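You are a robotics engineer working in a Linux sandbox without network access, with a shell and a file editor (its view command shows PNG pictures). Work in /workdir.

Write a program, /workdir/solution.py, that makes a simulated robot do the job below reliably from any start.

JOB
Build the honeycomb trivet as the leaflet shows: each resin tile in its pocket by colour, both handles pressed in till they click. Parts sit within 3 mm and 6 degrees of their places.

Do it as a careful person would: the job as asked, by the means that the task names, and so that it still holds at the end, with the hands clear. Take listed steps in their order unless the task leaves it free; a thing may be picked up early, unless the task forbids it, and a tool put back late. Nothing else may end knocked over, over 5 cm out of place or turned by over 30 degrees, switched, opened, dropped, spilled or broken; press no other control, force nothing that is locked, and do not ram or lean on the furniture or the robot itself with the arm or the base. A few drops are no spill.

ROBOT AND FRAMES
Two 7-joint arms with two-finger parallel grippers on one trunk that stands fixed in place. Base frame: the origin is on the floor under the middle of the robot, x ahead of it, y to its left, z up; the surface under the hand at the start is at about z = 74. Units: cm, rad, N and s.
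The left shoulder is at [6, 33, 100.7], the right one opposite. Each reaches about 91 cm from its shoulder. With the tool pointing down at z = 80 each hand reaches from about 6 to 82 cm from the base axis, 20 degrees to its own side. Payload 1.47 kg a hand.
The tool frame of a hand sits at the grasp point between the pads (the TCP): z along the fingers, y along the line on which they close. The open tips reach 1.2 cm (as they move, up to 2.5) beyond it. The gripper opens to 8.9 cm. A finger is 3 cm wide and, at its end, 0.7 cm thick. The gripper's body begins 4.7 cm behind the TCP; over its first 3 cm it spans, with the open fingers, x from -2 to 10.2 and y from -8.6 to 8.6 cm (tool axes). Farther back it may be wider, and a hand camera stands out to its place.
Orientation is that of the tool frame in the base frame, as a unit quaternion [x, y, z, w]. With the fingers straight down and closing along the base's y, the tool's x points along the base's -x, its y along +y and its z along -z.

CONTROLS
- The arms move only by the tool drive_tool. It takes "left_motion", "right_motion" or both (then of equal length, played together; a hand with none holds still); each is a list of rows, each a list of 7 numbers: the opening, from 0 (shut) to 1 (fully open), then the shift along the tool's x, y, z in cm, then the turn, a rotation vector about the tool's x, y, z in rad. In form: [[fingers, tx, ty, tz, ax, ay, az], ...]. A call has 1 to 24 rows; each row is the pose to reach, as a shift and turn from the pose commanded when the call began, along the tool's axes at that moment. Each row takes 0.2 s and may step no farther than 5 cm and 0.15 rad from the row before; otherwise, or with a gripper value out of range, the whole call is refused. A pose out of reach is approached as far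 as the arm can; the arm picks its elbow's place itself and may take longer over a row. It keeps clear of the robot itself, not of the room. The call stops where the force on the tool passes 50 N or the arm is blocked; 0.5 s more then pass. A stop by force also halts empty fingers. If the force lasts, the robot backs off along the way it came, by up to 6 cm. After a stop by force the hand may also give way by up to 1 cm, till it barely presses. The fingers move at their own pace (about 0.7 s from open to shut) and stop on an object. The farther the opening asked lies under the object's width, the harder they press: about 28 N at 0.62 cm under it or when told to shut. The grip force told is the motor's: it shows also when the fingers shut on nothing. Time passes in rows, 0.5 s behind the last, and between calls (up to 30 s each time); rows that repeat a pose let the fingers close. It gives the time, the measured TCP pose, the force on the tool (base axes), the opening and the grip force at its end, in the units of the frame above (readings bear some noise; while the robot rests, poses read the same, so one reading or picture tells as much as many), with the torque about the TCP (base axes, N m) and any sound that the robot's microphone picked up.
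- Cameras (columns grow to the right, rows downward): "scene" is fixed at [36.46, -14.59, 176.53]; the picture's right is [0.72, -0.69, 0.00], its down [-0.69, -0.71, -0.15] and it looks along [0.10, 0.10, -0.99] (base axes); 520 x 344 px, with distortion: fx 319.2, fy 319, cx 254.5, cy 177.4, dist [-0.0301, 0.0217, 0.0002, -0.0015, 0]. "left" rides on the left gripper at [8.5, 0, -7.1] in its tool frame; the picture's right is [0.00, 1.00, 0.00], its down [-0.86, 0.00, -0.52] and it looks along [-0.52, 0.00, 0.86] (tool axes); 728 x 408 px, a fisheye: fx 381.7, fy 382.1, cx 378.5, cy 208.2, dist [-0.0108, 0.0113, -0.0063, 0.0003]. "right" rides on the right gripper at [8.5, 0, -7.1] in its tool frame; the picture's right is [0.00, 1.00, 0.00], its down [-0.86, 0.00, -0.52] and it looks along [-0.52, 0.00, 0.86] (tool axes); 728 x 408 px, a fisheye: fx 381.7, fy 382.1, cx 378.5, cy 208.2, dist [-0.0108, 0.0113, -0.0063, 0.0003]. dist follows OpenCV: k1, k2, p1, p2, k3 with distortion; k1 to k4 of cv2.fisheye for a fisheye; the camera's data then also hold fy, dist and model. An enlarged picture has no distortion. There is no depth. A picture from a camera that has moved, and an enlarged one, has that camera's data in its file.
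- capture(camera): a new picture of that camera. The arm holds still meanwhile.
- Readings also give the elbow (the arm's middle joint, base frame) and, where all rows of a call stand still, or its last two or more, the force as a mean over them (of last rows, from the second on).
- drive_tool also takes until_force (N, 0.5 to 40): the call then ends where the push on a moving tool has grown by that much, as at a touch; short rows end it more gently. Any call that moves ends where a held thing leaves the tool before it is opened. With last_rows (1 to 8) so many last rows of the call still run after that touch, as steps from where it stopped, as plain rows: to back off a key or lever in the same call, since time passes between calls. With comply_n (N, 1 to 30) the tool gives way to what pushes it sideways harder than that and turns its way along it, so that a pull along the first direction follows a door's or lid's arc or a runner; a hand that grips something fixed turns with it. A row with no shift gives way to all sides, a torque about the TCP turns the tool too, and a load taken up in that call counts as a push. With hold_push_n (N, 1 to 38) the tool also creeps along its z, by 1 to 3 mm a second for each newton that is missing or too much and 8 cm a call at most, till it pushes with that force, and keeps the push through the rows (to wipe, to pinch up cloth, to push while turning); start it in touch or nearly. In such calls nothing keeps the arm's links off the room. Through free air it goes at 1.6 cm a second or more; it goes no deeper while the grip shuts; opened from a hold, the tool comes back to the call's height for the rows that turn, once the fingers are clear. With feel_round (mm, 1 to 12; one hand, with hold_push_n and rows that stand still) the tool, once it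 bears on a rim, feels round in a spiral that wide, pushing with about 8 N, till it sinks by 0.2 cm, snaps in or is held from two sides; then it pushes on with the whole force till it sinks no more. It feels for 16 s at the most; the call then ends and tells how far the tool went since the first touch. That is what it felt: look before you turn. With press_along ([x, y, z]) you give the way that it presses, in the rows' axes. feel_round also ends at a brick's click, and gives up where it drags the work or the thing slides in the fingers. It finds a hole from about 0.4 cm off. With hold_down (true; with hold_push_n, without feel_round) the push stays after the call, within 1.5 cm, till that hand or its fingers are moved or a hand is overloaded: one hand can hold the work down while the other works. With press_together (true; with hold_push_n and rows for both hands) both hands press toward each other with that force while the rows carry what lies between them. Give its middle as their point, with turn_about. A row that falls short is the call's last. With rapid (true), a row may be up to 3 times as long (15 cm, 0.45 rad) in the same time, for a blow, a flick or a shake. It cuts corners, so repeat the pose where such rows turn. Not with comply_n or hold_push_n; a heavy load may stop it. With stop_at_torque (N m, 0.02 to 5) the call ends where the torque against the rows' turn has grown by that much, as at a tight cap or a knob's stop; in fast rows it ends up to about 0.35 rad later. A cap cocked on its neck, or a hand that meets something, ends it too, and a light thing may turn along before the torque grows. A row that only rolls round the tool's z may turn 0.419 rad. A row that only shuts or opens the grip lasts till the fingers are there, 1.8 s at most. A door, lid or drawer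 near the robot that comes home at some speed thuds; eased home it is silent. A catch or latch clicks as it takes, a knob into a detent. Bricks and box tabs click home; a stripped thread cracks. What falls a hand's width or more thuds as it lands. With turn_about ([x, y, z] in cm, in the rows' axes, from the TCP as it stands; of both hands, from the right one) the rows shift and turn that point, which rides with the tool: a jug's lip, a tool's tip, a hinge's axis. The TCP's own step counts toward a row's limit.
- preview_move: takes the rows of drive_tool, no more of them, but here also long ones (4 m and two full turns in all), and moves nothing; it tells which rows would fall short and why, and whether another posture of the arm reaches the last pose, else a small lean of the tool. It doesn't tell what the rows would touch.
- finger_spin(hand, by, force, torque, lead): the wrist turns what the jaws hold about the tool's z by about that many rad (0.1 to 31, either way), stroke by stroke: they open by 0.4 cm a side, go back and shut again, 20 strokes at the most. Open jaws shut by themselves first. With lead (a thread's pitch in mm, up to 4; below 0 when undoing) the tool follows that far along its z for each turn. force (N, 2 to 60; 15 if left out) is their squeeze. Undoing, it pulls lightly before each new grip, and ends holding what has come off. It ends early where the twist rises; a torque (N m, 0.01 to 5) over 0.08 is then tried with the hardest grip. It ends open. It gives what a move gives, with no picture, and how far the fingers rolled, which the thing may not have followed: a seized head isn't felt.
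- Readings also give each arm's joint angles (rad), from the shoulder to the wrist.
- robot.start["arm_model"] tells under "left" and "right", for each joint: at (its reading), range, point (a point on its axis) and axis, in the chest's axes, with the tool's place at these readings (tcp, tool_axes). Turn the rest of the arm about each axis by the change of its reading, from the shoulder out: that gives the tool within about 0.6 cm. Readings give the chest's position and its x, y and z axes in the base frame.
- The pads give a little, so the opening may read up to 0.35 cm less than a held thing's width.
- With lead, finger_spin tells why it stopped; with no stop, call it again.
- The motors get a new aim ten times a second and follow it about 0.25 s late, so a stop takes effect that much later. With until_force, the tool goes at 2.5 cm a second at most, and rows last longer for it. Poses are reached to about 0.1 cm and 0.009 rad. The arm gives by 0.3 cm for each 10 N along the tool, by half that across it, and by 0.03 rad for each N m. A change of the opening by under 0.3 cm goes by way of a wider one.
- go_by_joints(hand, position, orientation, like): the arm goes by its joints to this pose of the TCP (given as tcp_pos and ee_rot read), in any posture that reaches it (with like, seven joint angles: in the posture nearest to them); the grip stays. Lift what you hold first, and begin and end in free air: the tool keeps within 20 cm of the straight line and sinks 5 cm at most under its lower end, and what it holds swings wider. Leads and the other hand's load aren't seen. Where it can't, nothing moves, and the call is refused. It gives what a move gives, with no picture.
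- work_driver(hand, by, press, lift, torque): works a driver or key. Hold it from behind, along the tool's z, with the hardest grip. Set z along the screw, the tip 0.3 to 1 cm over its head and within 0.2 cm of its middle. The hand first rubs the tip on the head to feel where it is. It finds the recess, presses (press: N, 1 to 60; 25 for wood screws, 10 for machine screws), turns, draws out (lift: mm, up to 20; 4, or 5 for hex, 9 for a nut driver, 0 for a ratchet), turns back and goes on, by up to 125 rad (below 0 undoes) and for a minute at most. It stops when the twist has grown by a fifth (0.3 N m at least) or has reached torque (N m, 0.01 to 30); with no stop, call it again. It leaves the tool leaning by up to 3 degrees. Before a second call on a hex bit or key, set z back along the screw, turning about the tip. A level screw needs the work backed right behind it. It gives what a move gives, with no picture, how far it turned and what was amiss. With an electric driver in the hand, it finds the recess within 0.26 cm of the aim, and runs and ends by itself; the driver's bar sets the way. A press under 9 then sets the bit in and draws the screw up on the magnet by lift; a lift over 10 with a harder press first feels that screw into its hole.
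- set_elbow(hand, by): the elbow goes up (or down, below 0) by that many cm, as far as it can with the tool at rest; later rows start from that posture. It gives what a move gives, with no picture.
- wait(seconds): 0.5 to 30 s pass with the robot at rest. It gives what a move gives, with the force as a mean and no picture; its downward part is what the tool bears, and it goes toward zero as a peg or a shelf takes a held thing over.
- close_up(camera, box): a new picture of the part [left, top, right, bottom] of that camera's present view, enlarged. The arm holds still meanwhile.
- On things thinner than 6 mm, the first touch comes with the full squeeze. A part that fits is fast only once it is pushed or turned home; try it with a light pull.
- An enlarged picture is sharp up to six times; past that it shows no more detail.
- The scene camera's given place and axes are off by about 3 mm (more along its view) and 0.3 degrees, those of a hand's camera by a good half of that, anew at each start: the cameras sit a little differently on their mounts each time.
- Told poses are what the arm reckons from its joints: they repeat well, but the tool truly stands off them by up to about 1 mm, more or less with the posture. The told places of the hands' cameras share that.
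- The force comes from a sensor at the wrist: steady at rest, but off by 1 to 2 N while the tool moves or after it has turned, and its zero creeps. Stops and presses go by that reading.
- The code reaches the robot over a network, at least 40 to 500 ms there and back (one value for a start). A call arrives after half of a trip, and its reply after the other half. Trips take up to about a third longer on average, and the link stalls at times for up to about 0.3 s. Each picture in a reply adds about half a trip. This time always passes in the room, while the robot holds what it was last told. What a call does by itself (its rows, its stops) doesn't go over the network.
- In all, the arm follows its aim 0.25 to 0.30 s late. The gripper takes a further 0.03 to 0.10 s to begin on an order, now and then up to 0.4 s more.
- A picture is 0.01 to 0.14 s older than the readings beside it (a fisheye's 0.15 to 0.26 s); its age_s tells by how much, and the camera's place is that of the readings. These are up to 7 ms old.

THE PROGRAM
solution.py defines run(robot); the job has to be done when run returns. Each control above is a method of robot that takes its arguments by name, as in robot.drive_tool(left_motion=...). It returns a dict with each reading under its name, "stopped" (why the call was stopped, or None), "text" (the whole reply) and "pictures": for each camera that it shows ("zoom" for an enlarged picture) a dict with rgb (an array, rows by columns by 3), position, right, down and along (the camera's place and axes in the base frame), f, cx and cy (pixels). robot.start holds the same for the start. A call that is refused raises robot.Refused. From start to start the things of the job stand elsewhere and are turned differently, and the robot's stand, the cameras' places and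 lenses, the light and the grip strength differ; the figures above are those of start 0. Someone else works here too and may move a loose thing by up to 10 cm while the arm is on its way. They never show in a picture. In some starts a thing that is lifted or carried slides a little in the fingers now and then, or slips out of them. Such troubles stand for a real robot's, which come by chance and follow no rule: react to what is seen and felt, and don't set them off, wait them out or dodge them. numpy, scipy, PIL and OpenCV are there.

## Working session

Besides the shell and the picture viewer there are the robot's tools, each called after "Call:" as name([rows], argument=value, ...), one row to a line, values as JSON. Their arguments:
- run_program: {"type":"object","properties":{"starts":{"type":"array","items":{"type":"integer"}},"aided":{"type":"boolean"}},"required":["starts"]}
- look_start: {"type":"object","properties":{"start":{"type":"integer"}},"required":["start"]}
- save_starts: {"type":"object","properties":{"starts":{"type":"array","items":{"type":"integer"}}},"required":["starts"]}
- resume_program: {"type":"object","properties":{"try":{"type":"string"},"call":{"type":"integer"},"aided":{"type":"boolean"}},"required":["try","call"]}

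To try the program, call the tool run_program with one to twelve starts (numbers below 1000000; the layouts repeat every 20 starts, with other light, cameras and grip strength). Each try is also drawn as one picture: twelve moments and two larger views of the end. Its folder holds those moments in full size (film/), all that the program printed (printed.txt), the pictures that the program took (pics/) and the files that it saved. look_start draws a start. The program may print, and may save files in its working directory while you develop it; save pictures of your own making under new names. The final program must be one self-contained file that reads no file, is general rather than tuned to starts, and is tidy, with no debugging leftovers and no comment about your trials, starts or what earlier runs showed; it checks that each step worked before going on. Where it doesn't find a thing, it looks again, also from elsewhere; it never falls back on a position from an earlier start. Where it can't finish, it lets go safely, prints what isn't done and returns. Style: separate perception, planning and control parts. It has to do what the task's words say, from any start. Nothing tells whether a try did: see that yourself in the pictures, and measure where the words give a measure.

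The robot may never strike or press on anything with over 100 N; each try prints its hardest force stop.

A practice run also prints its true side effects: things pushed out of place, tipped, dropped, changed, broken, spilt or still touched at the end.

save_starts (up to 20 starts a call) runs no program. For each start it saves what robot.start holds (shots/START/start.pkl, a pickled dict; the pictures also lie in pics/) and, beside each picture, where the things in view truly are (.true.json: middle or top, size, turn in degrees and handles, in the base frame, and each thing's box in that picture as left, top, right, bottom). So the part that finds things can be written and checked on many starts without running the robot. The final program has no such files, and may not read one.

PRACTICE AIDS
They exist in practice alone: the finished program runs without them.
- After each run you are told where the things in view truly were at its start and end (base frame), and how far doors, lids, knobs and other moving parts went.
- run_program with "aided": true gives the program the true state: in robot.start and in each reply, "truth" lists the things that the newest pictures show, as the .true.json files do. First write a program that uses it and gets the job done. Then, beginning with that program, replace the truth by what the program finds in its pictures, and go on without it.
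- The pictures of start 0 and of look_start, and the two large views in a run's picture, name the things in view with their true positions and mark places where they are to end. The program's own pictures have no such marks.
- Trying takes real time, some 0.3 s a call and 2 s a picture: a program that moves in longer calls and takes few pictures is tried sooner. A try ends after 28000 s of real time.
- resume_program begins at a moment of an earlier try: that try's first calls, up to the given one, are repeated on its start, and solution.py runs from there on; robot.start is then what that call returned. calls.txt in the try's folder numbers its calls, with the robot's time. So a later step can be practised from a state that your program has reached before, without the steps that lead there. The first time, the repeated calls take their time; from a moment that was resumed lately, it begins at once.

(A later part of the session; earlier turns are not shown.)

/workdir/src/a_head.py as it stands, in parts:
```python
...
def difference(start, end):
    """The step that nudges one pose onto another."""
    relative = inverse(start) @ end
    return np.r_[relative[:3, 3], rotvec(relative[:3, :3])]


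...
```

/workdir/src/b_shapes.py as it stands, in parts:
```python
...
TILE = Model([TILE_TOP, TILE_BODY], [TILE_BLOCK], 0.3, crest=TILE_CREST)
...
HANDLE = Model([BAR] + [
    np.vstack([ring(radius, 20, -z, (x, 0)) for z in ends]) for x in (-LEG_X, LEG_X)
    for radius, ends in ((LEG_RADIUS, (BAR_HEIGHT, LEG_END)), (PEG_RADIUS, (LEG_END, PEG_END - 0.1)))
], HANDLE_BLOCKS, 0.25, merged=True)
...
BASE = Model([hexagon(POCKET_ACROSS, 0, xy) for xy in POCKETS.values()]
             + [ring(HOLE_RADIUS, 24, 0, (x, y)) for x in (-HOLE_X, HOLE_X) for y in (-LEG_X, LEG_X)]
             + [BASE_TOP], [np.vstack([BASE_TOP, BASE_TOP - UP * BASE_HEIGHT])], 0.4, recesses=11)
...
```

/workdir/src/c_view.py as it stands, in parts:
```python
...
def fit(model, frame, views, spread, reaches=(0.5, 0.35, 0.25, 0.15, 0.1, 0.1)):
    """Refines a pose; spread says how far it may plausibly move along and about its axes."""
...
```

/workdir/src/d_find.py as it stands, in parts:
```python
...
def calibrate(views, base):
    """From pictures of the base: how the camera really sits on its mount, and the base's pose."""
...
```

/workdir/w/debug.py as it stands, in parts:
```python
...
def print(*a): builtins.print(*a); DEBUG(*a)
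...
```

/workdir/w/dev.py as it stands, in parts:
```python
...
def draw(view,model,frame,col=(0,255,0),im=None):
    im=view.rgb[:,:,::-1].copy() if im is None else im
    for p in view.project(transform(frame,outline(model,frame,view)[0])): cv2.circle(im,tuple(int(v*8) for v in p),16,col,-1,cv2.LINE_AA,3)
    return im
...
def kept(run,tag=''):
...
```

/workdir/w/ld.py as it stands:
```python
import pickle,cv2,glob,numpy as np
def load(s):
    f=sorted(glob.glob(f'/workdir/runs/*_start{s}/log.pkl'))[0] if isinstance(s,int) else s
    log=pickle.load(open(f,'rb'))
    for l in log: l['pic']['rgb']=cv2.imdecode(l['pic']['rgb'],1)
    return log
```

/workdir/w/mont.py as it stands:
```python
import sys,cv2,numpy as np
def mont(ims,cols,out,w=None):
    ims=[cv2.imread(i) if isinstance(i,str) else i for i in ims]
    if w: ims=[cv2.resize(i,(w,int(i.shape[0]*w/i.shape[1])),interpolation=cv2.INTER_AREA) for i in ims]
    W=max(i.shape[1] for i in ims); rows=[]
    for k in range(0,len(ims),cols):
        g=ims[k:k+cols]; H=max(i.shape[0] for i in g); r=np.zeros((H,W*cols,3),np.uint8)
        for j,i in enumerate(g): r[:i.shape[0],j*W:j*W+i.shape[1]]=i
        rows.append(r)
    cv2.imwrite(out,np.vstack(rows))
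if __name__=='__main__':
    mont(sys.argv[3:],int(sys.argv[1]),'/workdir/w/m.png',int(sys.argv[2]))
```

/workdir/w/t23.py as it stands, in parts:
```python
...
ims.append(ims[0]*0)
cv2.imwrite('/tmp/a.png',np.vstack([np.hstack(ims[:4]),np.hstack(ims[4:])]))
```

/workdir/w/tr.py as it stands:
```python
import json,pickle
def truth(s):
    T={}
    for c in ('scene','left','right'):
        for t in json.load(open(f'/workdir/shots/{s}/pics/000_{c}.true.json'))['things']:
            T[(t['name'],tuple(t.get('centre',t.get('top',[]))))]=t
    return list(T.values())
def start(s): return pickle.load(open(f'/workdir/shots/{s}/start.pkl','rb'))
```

```bash
cd /workdir; grep Mem /tmp/mem.log | awk '{printf "%s ", $3}'; echo; cat runs/017_start418/debug.txt | grep -v "^ base\|^ pre \|^ grip\|^ held\|^ in " | sed 's/\[[^]]*\]//2; s/  */ /g' | cut -c1-90 | head -120
```

```text
340 337 330 609 815 1155 1785 2402 2363 2522 2351 2353 2600 2287 2299 2291 2288 2289 2323 2291 2293 2293 2331 2308 2306 2303 2299 2301 2306 2307 2307 2343 2314 2329 2359 2373 2413 2338 2297 2301 2417 2451 2327 2085 2134 1887 1793 1836 1782 1759 1588 1587 1643 1630 1369 1392 1382 1363 1338 1359 
base True [64.45 4.04 76.59] -95.15
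base True [64.61 4.09 76.6 ] -95.27
orange tile True [60.77 32.25 76.92] 0.0 0.72 
handle True [71.9 32.01 79.15] 0.0 0.92 
red tile True [75.57 25.07 76.89] 0.0 0.73 
yellow tile True [67.39 23.22 76.95] 0.0 0.75 
green tile True [46.94 22.45 75.97] 0.01 0.68 
blue tile True [ 67.65 -15.1 76.92] 0.0 0.97 
black tile True [ 76.31 -15.36 76.93] 0.0 0.97 
purple tile True [ 55.39 -20.06 76.96] 0.0 0.99 
handle True [ 71.91 -24.04 78.99] 0.01 0.98 
> yellow tile left lean 0.0 0.0 0.31
 press [ 0.01 -0.07 -0.16 -0. -0. 0. ] 
 slid [ 0.01 -0.05 -0.16 -0. -0. 0. ]
 worked [ 0.2 -0.14 -0.15 0. -0.01 0.02]
yellow tile True [64.63 3.92 77.86] 0.12 0.69 
> yellow tile left lean 0.06 0.0 0.46
 press [-0.08 -0.01 -0.17 -0. 0. -0. ] 
 slid [-0.05 -0.03 -0.16 0. -0. -0. ]
 worked [ 0.2 0.09 -0.16 0.01 -0.01 -0. ]
yellow tile True [64.57 3.95 77.88] 0.13 0.71 
> yellow tile left lean 0.07 0.0 0.46
 press [ 0. -0.03 -0.2 0. 0. 0. ] 
 slid [-0.01 -0.02 -0.2 -0. -0. 0. ]
 worked [ 0.27 0. -0.16 0. -0. 0. ]
yellow tile True [64.58 4.11 77.95] 0.06 0.72 
> yellow tile left lean 0.06 0.0 0.31
 press [-0.03 -0.04 -0.18 0. -0. 0. ] 
 slid [-0.01 -0.03 -0.18 0. -0. 0. ]
 worked [ 0.2 -0.03 -0.17 0. -0. -0.02]
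yellow tile True [64.54 3.99 77.87] 0.12 0.71 
> yellow tile left lean 0.06 0.0 0.46
 press [-0.02 -0.08 -0.17 0. -0. 0. ] 
 slid [-0.02 -0.08 -0.17 0. -0. 0. ]
 worked [-0.27 0.17 -0.17 0. -0. 0.01]
yellow tile True [64.63 4.23 77.89] 0.0 0.7 
> yellow tile left lean 0.0 0.0 0.31
 press [-0.04 -0.06 -0.18 0. -0. 0. ] 
 slid [-0.02 -0.02 -0.18 -0. -0. 0. ]
 worked [-0.21 -0.15 -0.18 0. 0. -0.02]
yellow tile True [64.76 4.2 77.96] 0.07 0.7 
> orange tile left lean 0.15 0.0 0.46
 press [ 0.07 0.01 -0.16 0. 0. 0. ] 
 slid [ 0.07 0.01 -0.16 0. 0. 0. ]
 worked [-0.21 -0.21 -0.16 -0. 0. 0.01]
orange tile True [69.74 6.52 77.84] 0.08 0.75 
> orange tile left lean 0.07 0.0 0.47
 press [-0.01 -0. -0.2 0. 0. 0. ] 
 slid [-0.01 -0. -0.2 0. 0. 0. ]
 worked [-0.24 -0.28 -0.19 -0. 0. -0. ]
orange tile True [69.64 6.55 77.92] 0.0 0.71 
> orange tile left lean 0.15 0.0 0.46
 press [ 0.02 0.01 -0.17 0. -0. -0. ] 
 slid [ 0.03 0.02 -0.17 0. -0. -0. ]
 worked [ 0.07 -0.19 -0.18 -0. 0. -0.02]
orange tile True [69.58 6.54 77.87] 0.03 0.72 
> orange tile left lean 0.17 0.0 0.46
 press [-0. -0.04 -0.18 -0. -0. 0. ] 
 slid [ 0.01 -0.04 -0.17 -0. -0. 0. ]
 worked [ 0.36 0.13 -0.16 0.01 -0.01 0. ]
orange tile True [69.64 6.48 77.91] 0.05 0.69 
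> orange tile left lean 0.1 0.0 0.46
 press [-0.03 0.01 -0.16 0. -0. -0. ] 
 slid [-0.03 -0. -0.16 0. -0. -0. ]
 worked [ 0.41 0.04 -0.13 0.01 -0.01 -0. ]
> blue tile left lean 0.54 0.0 0.88
 at blue tile [ 0.01 -0.12 0.04 0. -0. 0.02] 0.4
 at blue tile [ 0.02 -0.12 0.06 0. -0. 0. ] 0.39
blue tile True [68.93 0.95 78.35] 0.24 0.72 
 press [ 0.18 -0.02 -0.59 0. -0. -0. ] 
 slid [ 0.28 -0.05 -0.58 -0. -0. 0.02]
 worked [ 0.24 0.15 -0.59 0. 0. 0.02]
blue tile True [69.13 0.79 78.35] 0.13 0.77 
> blue tile left lean 0.27 0.0 0.5
 press [ 0.06 -0. -0.15 -0. 0. 0. ] 
 slid [ 0.06 -0.01 -0.15 -0. 0. 0. ]
 worked [ 0.25 -0.17 -0.12 0.01 0. -0.02]
blue tile True [69.13 0.8 77.9 ] 0.04 0.64 
> blue tile left lean 0.26 0.0 0.62
 press [ 0.04 -0.02 -0.21 -0. 0. -0. ] 
 slid [ 0.04 -0.02 -0.21 -0. -0. 0. ]
 worked [-0.04 -0.06 -0.21 -0.01 0.01 0.02]
blue tile True [69.21 0.92 77.86] 0.02 0.74 
> blue tile left lean 0.28 0.0 0.62
 press [ 0.07 -0.03 -0.17 0. -0. 0. ] 
 slid [ 0.05 -0.03 -0.18 0. -0. 0. ]
 worked [ 0.04 -0.05 -0.15 -0. 0.01 0.02]
blue tile True [69.21 0.94 77.87] 0.0 0.67 
> blue tile left lean 0.15 0.0 0.56
 press [ 0.07 -0.01 -0.18 -0. 0. -0. ] 
 slid [ 0.07 0. -0.18 -0. 0. 0. ]
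 worked [ 0.07 0.08 -0.19 -0. 0. 0. ]
blue tile True [69.17 0.84 77.92] 0.04 0.74 
> blue tile left lean 0.26 0.0 0.62
 press [ 0.04 -0.02 -0.17 0. -0. 0. ] 
 slid [ 0.03 -0.02 -0.17 0. -0. -0. ]
 worked [-0.02 -0.21 -0.19 -0.01 -0. 0.02]
blue tile True [69.26 0.97 77.9 ] 0.0 0.67 
> red tile left lean 0.15 0.0 0.51
 press [-0.04 0.04 0.01 0. -0. -0. ] 
> purple tile right lean 0.0 0.0 0.31
 press [ 0.01 -0.04 0.23 -0. 0. -0. ] 
> black tile right lean 0.3 0.0 0.62
 press [ 0.01 -0.01 0. 0. -0. -0. ] 
> green tile left lean 0.01 0.63 2.65
 press [-0.03 -0.05 -0.15 -0. -0. 0. ] 
 slid [-0.03 -0.07 -0.15 0. -0.01 0. ]
 worked [-0.02 -0.11 -0.15 0. -0.01 -0.01]
green tile True [65.18 9.63 77.82] 0.06 0.72 
Setback: no hand gets at the green tile.
 press [-0.03 -0.06 -0.1 -0. -0. 0. ] 
> handle right lean 0.01 0.0 0.36
INJECT rack [ 70.85 -23.78 83.49]
Setback: injected drop.
handle False [ 71.73 -21.97 75.87] 3.03 0.44 
handle True [71.89 32.02 79.08] 0.0 0.93 
handle True [ 71.53 -19.79 75.74] 1.87 0.88 
> handle right lean 0.72 0.0 0.02
 touch [ 0.05 -0.02 -0.44 -0. -0. 0. ]
 ~ drive_tool snap stopped in row 3 (left hand): it sank and bears again, or is held from 
```

```bash
cd /workdir; for s in 401 406; do echo == $s; sed -n '/INJECT/,$p' runs/017_start$s/debug.txt | grep -v "^ base" | sed 's/  */ /g' | cut -c1-110 | head -64; done; echo == 410;  sed -n '/INJECT/,$p' runs/017_start410/debug.txt | head -8
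```

```text
== 401
INJECT rack [ 62.98 -30.26 83.47]
Setback: injected drop.
handle True [ 62.01 -31. 79.3 ] 0.25 0.57 [0.61 0. ]
> handle right lean 0.25 0.0 0.1
 pre [-0.03 -0.22 -0.04 0. 0. -0.01] 0.41 20
Setback: the handle isn't where it was.
handle True [ 62.82 -33.07 74.64] 3.11 0.59 [0.66 0.85]
handle True [ 62.74 -33.89 74.71] 2.03 0.73 [1. 1.]
> handle right lean 0.88 0.0 3.42
 pre [ 0.02 -0.11 -0. -0. 0. -0.03] 0.34 17
Setback: the handle isn't where it was.
handle True [ 62.78 -34.05 74.75] 1.63 0.83 [0.87 1. ]
> handle right lean 0.48 0.0 5.52
 pre [ 0.03 -0.04 0.04 -0. -0. -0. ] 0.75 21
 grip 1.4 [ 0. -0.06 -0.06]
 held [-0.02 0.14 -0.07 -0.05 0. 0. ] 0.91 13
 pre [-0.11 -0.12 -0.03 -0. -0.01 0.01] 0.98 16
 grip 1.6 [ 0.07 -0.01 0.09]
 held [ 0.12 -0.14 0.11 -0. 0.01 0. ] 1.0 6
 touch [ 0.02 -0.01 -0.54 -0. -0. -0. ]
 ~ drive_tool snap stopped in row 3 (left hand): it sank and bears again, or is held from two sides; the comma
 in [-0.01 0.01 -0.05 -0. 0. -0. ]
> handle left lean 0.01 0.0 0.13
 pre [-0.23 0.25 -0.08 -0. -0. 0. ] 1.0 20
 grip 1.6 [-0.02 0.02 0.04]
INJECT tiles [59.13 -3.02 78.21]
Setback: injected drop.
handle False [57.38 -1.58 79.71] 0.34 0.38 [0. 0.]
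 at black tile [-0.03 -0.01 -0.01 -0. 0. 0. ] 0.71
handle True [43.14 -5.98 80.1 ] 0.05 0.71 [1. 1.]
handle True [62.39 1.6 77.18] 2.96 0.97 [0.69 0.79]
handle True [62.6 3.91 78.72] 0.09 0.55 [0.95 0.69]
> handle left lean 0.09 0.0 0.12
 pre [-0.1 -0.07 0.14 0. 0. 0.02] 0.7 20
 grip 1.43 [ 0.04 0.02 -0.04]
 held [ 0.16 -0.02 -0.63 -0. -0.3 0. ] 0.9 8
 held [ 0.04 -0.01 -0.44 -0. 0.03 0. ] 0.94 8
 touch [-0.04 -0.02 0.16 -0. -0. 0. ]
 ~ drive_tool None stopped in row 3 (left hand): it sank and bears again, or is held from two sides; the comma
 in [-0.47 -0.1 2.67 0.01 -0.06 -0.01]
 in [-0.08 -0.16 2.87 0.01 -0.06 -0.01]
 held [-0.03 -0.01 -0.03 -0. -0. -0. ] 0.93 8
 touch [ 0.01 -0.02 0.19 0. -0. -0. ]
 in [-0.47 0.29 2.46 0. -0.02 0.02]
 in [-0.67 -0.2 2.48 0.01 -0.02 0.01]
 held [ 0.39 0.01 -0.09 0. -0.1 -0.01] 1.0 7
 touch [-0.04 0.01 0.2 0. 0. 0. ]
 ~ drive_tool None stopped in row 3 (left hand): it sank and bears again, or is held from two sides; the comma
 in [-0.8 -0.07 2.63 0.01 -0.03 -0.01]
 in [-0.92 -0.5 2.58 -0. -0.02 0.01]
Setback: the handle wouldn't go in.
handle True [38.02 15.82 75.39] 1.37 0.7 [0.99 0.78]
> handle left lean 0.22 0.0 0.0
 pre [-0.02 -0.22 -0.31 0. -0. 0. ] 0.6 24
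 grip 1.4 [ 0.02 -0. -0.04]
 held [-0.07 -0.45 0.25 0.19 0.01 -0. ] 0.84 13
 pre [-0.1 -0.1 -0.18 0. -0. 0. ] 0.99 17
 grip 1.6 [-0.03 0. 0.01]
 held [ 0.02 -0.02 -0.25 -0. -0.07 0. ] 1.0 10
 touch [ 0. -0.03 -0.5 -0. -0. -0. ]
 ~ drive_tool snap stopped in row 3 (right hand): it sank and bears again, or is held from two sides; the comm
 in [ 0. -0.01 0.05 -0. -0.02 -0. ]
The trivet is built.
== 406
INJECT seat [74.93 -8.02 80.21]
Setback: injected drop.
handle False [76.19 -7.79 78.08] 0.0 0.26 [0.08 0.15]
handle True [69.57 23.31 78.35] 0.15 0.9 [1. 1.]
handle False [85.43 -8.03 77.97] 0.0 0.45 [0.78 0.34]
handle True [69.46 24.79 78.15] 0.19 0.64 [0.85 0.92]
> handle left lean 0.19 0.0 0.0
 pre [ 0.02 0. -0.12 -0. -0. 0. ] 0.74 20
 grip 1.63 [-0.03 -0. -0.01]
 held [-1.22 -0.08 0.02 -0. 0.01 0.01] 0.92 10
 held [-0.04 0.01 -0. -0. -0. -0. ] 0.87 10
 touch [-0.04 -0.03 -0.57 0. 0. 0. ]
 ~ drive_tool snap stopped in row 3 (left hand): it sank and bears again, or is held from two sides; the comma
 in [-0.15 0.11 0.1 0.01 0. -0.01]
> handle left lean 0.14 0.0 0.0
 pre [ 0.09 -0.01 0. 0. -0. 0. ] 0.16 20
Setback: the handle isn't where it was.
handle False [67.66 25.28 76.62] 2.7 0.2 [0. 0.08]
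handle True [53.72 -4.92 79.88] 0.0 0.86 [1. 1.]
handle False [85.35 -7.93 77.75] 0.0 0.37 [0.7 0.27]
handle False [72.96 30.01 75.35] 3.02 0.29 [0.17 0.02]
handle False [ 85.81 -15.72 79.62] 0.31 0.37 [0.23 0.62]
 at red tile [ 0.02 -0.03 0.01 -0. -0. -0. ] 0.72
handle True [53.74 -4.95 79.87] 0.0 0.86 [0.91 1. ]
handle False [85.11 -7.48 77.57] 2.66 0.48 [0.11 0.41]
handle False [ 87.97 -16.69 76.43] 2.82 0.31 [0.38 0.4 ]
handle False [88.53 -3.91 78.43] 0.07 0.38 [0.46 0.15]
Setback: the handle wasn't found.
handle True [53.73 -4.91 79.86] 0.0 0.92 [1. 1.]
handle False [84.99 -7.59 79.62] 0.0 0.34 [0.79 0.21]
handle False [71.74 29.87 77.53] 0.0 0.23 [0.19 0.15]
handle False [ 86.61 -15.48 76.5 ] 2.79 0.37 [0.15 0.77]
handle True [53.73 -4.93 79.86] 0.0 0.91 [0.85 1. ]
handle False [85.11 -7.57 78.89] 0.0 0.48 [0.13 0.43]
handle False [ 87.93 -16.69 76.44] 2.83 0.29 [0.38 0.4 ]
handle False [89.07 -3.89 78.82] 0.0 0.34 [0.46 0.15]
Setback: the handle wasn't found.
handle True [53.72 -4.92 79.85] 0.0 0.89 [1. 1.]
handle False [84.99 -7.73 78.72] 0.0 0.48 [0.8 0.34]
handle False [72.95 29.95 75.44] 2.99 0.29 [0.14 0.03]
handle False [ 87.25 -15.45 76.41] 2.82 0.36 [0.09 0.71]
 at red tile [ 0.01 -0.04 0.02 -0. 0. -0. ] 0.72
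handle True [53.74 -4.93 79.85] 0.01 0.91 [0.92 1. ]
handle False [85.68 -7.68 78.83] 0.0 0.41 [0.17 0.47]
handle False [ 87.97 -16.68 76.42] 2.76 0.31 [0.38 0.38]
handle False [89.19 -3.93 78.66] 0.0 0.33 [0.46 0.15]
Setback: the handle wasn't found.
Not in place: handle.
== 410
INJECT seat [36.09  3.3  80.2 ]
Setback: injected drop.
handle False [34.08  3.8  78.54] 0.0 0.39 [0.39 0.62]
 base [ 0.   -0.05  0.04] 0.93 182
handle True [ 61.29 -26.    78.75] 0.0 0.99 [1.   0.92]
handle True [31.25  5.41 76.92] 1.53 0.89 [1. 1.]
Setback: no hand gets at the handle.
 base [-0.03  0.02 -0.07] 1.0 169
```

```bash
cd /workdir/w; cat > t24.py <<'E'
from dev import *
ims=[]
def add(k,i):
    v=k['views'][i]; m=HANDLE if k['part']=='handle' else TILE
    im=draw(v,m,k['frame']) if k['frame'] is not None else v.rgb[:,:,::-1].copy()
    im=cv2.resize(im,(480,480)); cv2.putText(im,k['file'][:4],(5,20),0,.7,(0,0,255),2); ims.append(im)
K=kept('017_start418','exam'); add(K[4],0); add(K[4],1)
K=kept('017_start406','exam'); add(K[9],0); add(K[11],0)
K=kept('017_start410','exam'); add(K[11],0)
K=kept('017_start401','exam')
for j in (9,10,11,12,15,16,17): add(K[j],0)
cv2.imwrite('/tmp/a.png',np.vstack([np.hstack(ims[j:j+4]) for j in (0,4,8)]))
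import glob
for r in sorted(glob.glob('/workdir/runs/01[67]_*')):
  for k in kept(r.split('/')[-1],'cal'):
    V=k['views']
    for v in V: v.frame=v.told
    c,b=calibrate(V,k['base'])
    out=[]
    for v in V:
        v.frame=v.told@c; f=fit(BASE,b,[v],(1,1,1,.05,.05,.1)); out.append(f.frame[:3,3]-b[:3,3])
    print(r[-3:],(difference(np.eye(4),c)*[1,1,1,100,100,100]).round(2),np.ravel(out).round(2))
E
OMP_NUM_THREADS=1 python t24.py
```

```text
204 [ 0.05  0.02  0.09 -0.15 -0.14 -0.05] [ 0.    0.    0.01  0.    0.   -0.01 -0.01 -0.01  0.  ]
204 [-0.03  0.16  0.41 -0.09  0.25 -0.15] [ 0.02 -0.    0.    0.01  0.   -0.01 -0.02 -0.    0.01]
215 [ 0.04  0.11  0.35 -0.34 -0.02  0.1 ] [ 0.01 -0.   -0.    0.   -0.   -0.01 -0.01  0.    0.02]
215 [ 0.13  0.12  0.31  0.09  0.49 -0.04] [ 0.01 -0.01  0.01  0.01  0.   -0.01 -0.02  0.01  0.01]
305 [-0.04  0.09  0.3   0.2  -0.12  0.06] [ 0.    0.01 -0.01  0.01 -0.    0.02 -0.01 -0.01  0.  ]
305 [ 0.11 -0.14  0.03  0.1   0.08 -0.2 ] [ 0.   -0.   -0.01  0.    0.   -0.   -0.    0.    0.01]
308 [ 0.1   0.05 -0.07  0.03 -0.1  -0.1 ] [-0.    0.01 -0.03  0.    0.    0.02 -0.   -0.01  0.01]
308 [-0.03  0.03 -0.24  0.19  0.05  0.2 ] [-0.01  0.01 -0.01 -0.   -0.    0.01  0.01 -0.01 -0.  ]
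311 [-0.09 -0.03 -0.1   0.04  0.16  0.14] [ 0. -0. -0. -0. -0.  0.  0.  0. -0.]
311 [ 0.    0.04  0.12 -0.07 -0.17  0.01] [-0.    0.01 -0.   -0.    0.    0.02  0.01 -0.01 -0.01]
313 [-0.21  0.08  0.21 -0.11  0.1   0.02] [-0.01 -0.    0.01 -0.    0.   -0.01  0.01  0.    0.01]
313 [-0.   -0.12 -0.32 -0.2  -0.01  0.08] [-0.    0.01  0.02 -0.01  0.   -0.04  0.01 -0.01  0.01]
314 [-0.01  0.17  0.04 -0.06  0.03 -0.13] [-0.01 -0.   -0.01 -0.    0.   -0.    0.01 -0.    0.01]
314 [-0.14  0.12 -0.16  0.39  0.04 -0.1 ] [ 0.01  0.    0.    0.    0.   -0.01 -0.01 -0.01  0.01]
316 [-0.01  0.03 -0.09  0.32  0.02 -0.17] [-0.01 -0.   -0.01 -0.    0.   -0.03  0.01 -0.    0.04]
316 [ 0.24  0.19  0.03 -0.01  0.19  0.03] [-0.    0.01 -0.    0.    0.   -0.    0.   -0.01  0.  ]
400 [ 0.03 -0.12 -0.06  0.34  0.11  0.04] [-0.    0.01 -0.02  0.    0.    0.01 -0.   -0.01  0.01]
400 [-0.08 -0.06 -0.19  0.22  0.04  0.06] [ 0.    0.    0.   -0.    0.    0.02 -0.   -0.   -0.02]
401 [ 0.11 -0.12  0.2  -0.05  0.51  0.04] [-0.01 -0.01 -0.02 -0.01  0.   -0.    0.02  0.01  0.02]
401 [-0.25 -0.07  0.3   0.01  0.16  0.16] [ 0.01  0.01 -0.01 -0.    0.    0.01 -0.01 -0.01  0.01]
403 [ 0.11 -0.22 -0.16  0.03 -0.35 -0.17] [ 0.01  0.    0.01 -0.   -0.   -0.02 -0.01 -0.    0.  ]
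403 [ 0.13  0.12 -0.09 -0.05 -0.05  0.01] [-0.01 -0.01  0.    0.   -0.01 -0.02  0.01  0.02  0.01]
406 [ 0.03  0.12  0.19 -0.2  -0.05  0.03] [ 0.    0.01 -0.01  0.    0.    0.01 -0.01 -0.01  0.01]
406 [ 0.03 -0.04  0.05 -0.07  0.06 -0.02] [ 0.   -0.02 -0.02  0.01 -0.    0.02 -0.01  0.02  0.  ]
409 [ 0.06  0.13  0.11 -0.21 -0.05 -0.26] [-0.01 -0.   -0.02 -0.    0.01  0.03  0.01 -0.01 -0.  ]
409 [-0.03  0.22 -0.33 -0.05 -0.03  0.1 ] [-0.01  0.   -0.02 -0.   -0.    0.03  0.01  0.   -0.03]
410 [ 0.13 -0.03  0.    0.06  0.18  0.18] [ 0.01  0.   -0.01  0.   -0.    0.01 -0.01 -0.    0.  ]
410 [-0.05  0.02 -0.06  0.22  0.14  0.08] [-0.   -0.01 -0.02  0.   -0.    0.01 -0.    0.01  0.01]
417 [ 0.23 -0.11  0.05  0.28 -0.01 -0.28] [-0.   -0.01  0.02 -0.01  0.   -0.01  0.01  0.01 -0.01]
417 [ 0.02 -0.1   0.16 -0.1  -0.18  0.08] [-0.01  0.   -0.01 -0.   -0.    0.    0.02  0.    0.02]
418 [ 0.06  0.05 -0.33 -0.13  0.16  0.01] [-0.   -0.01  0.01 -0.   -0.   -0.03  0.01  0.01  0.02]
418 [ 0.01 -0.01  0.11  0.71 -0.14 -0.17] [-0.   -0.   -0.01  0.   -0.    0.01  0.    0.   -0.  ]
```

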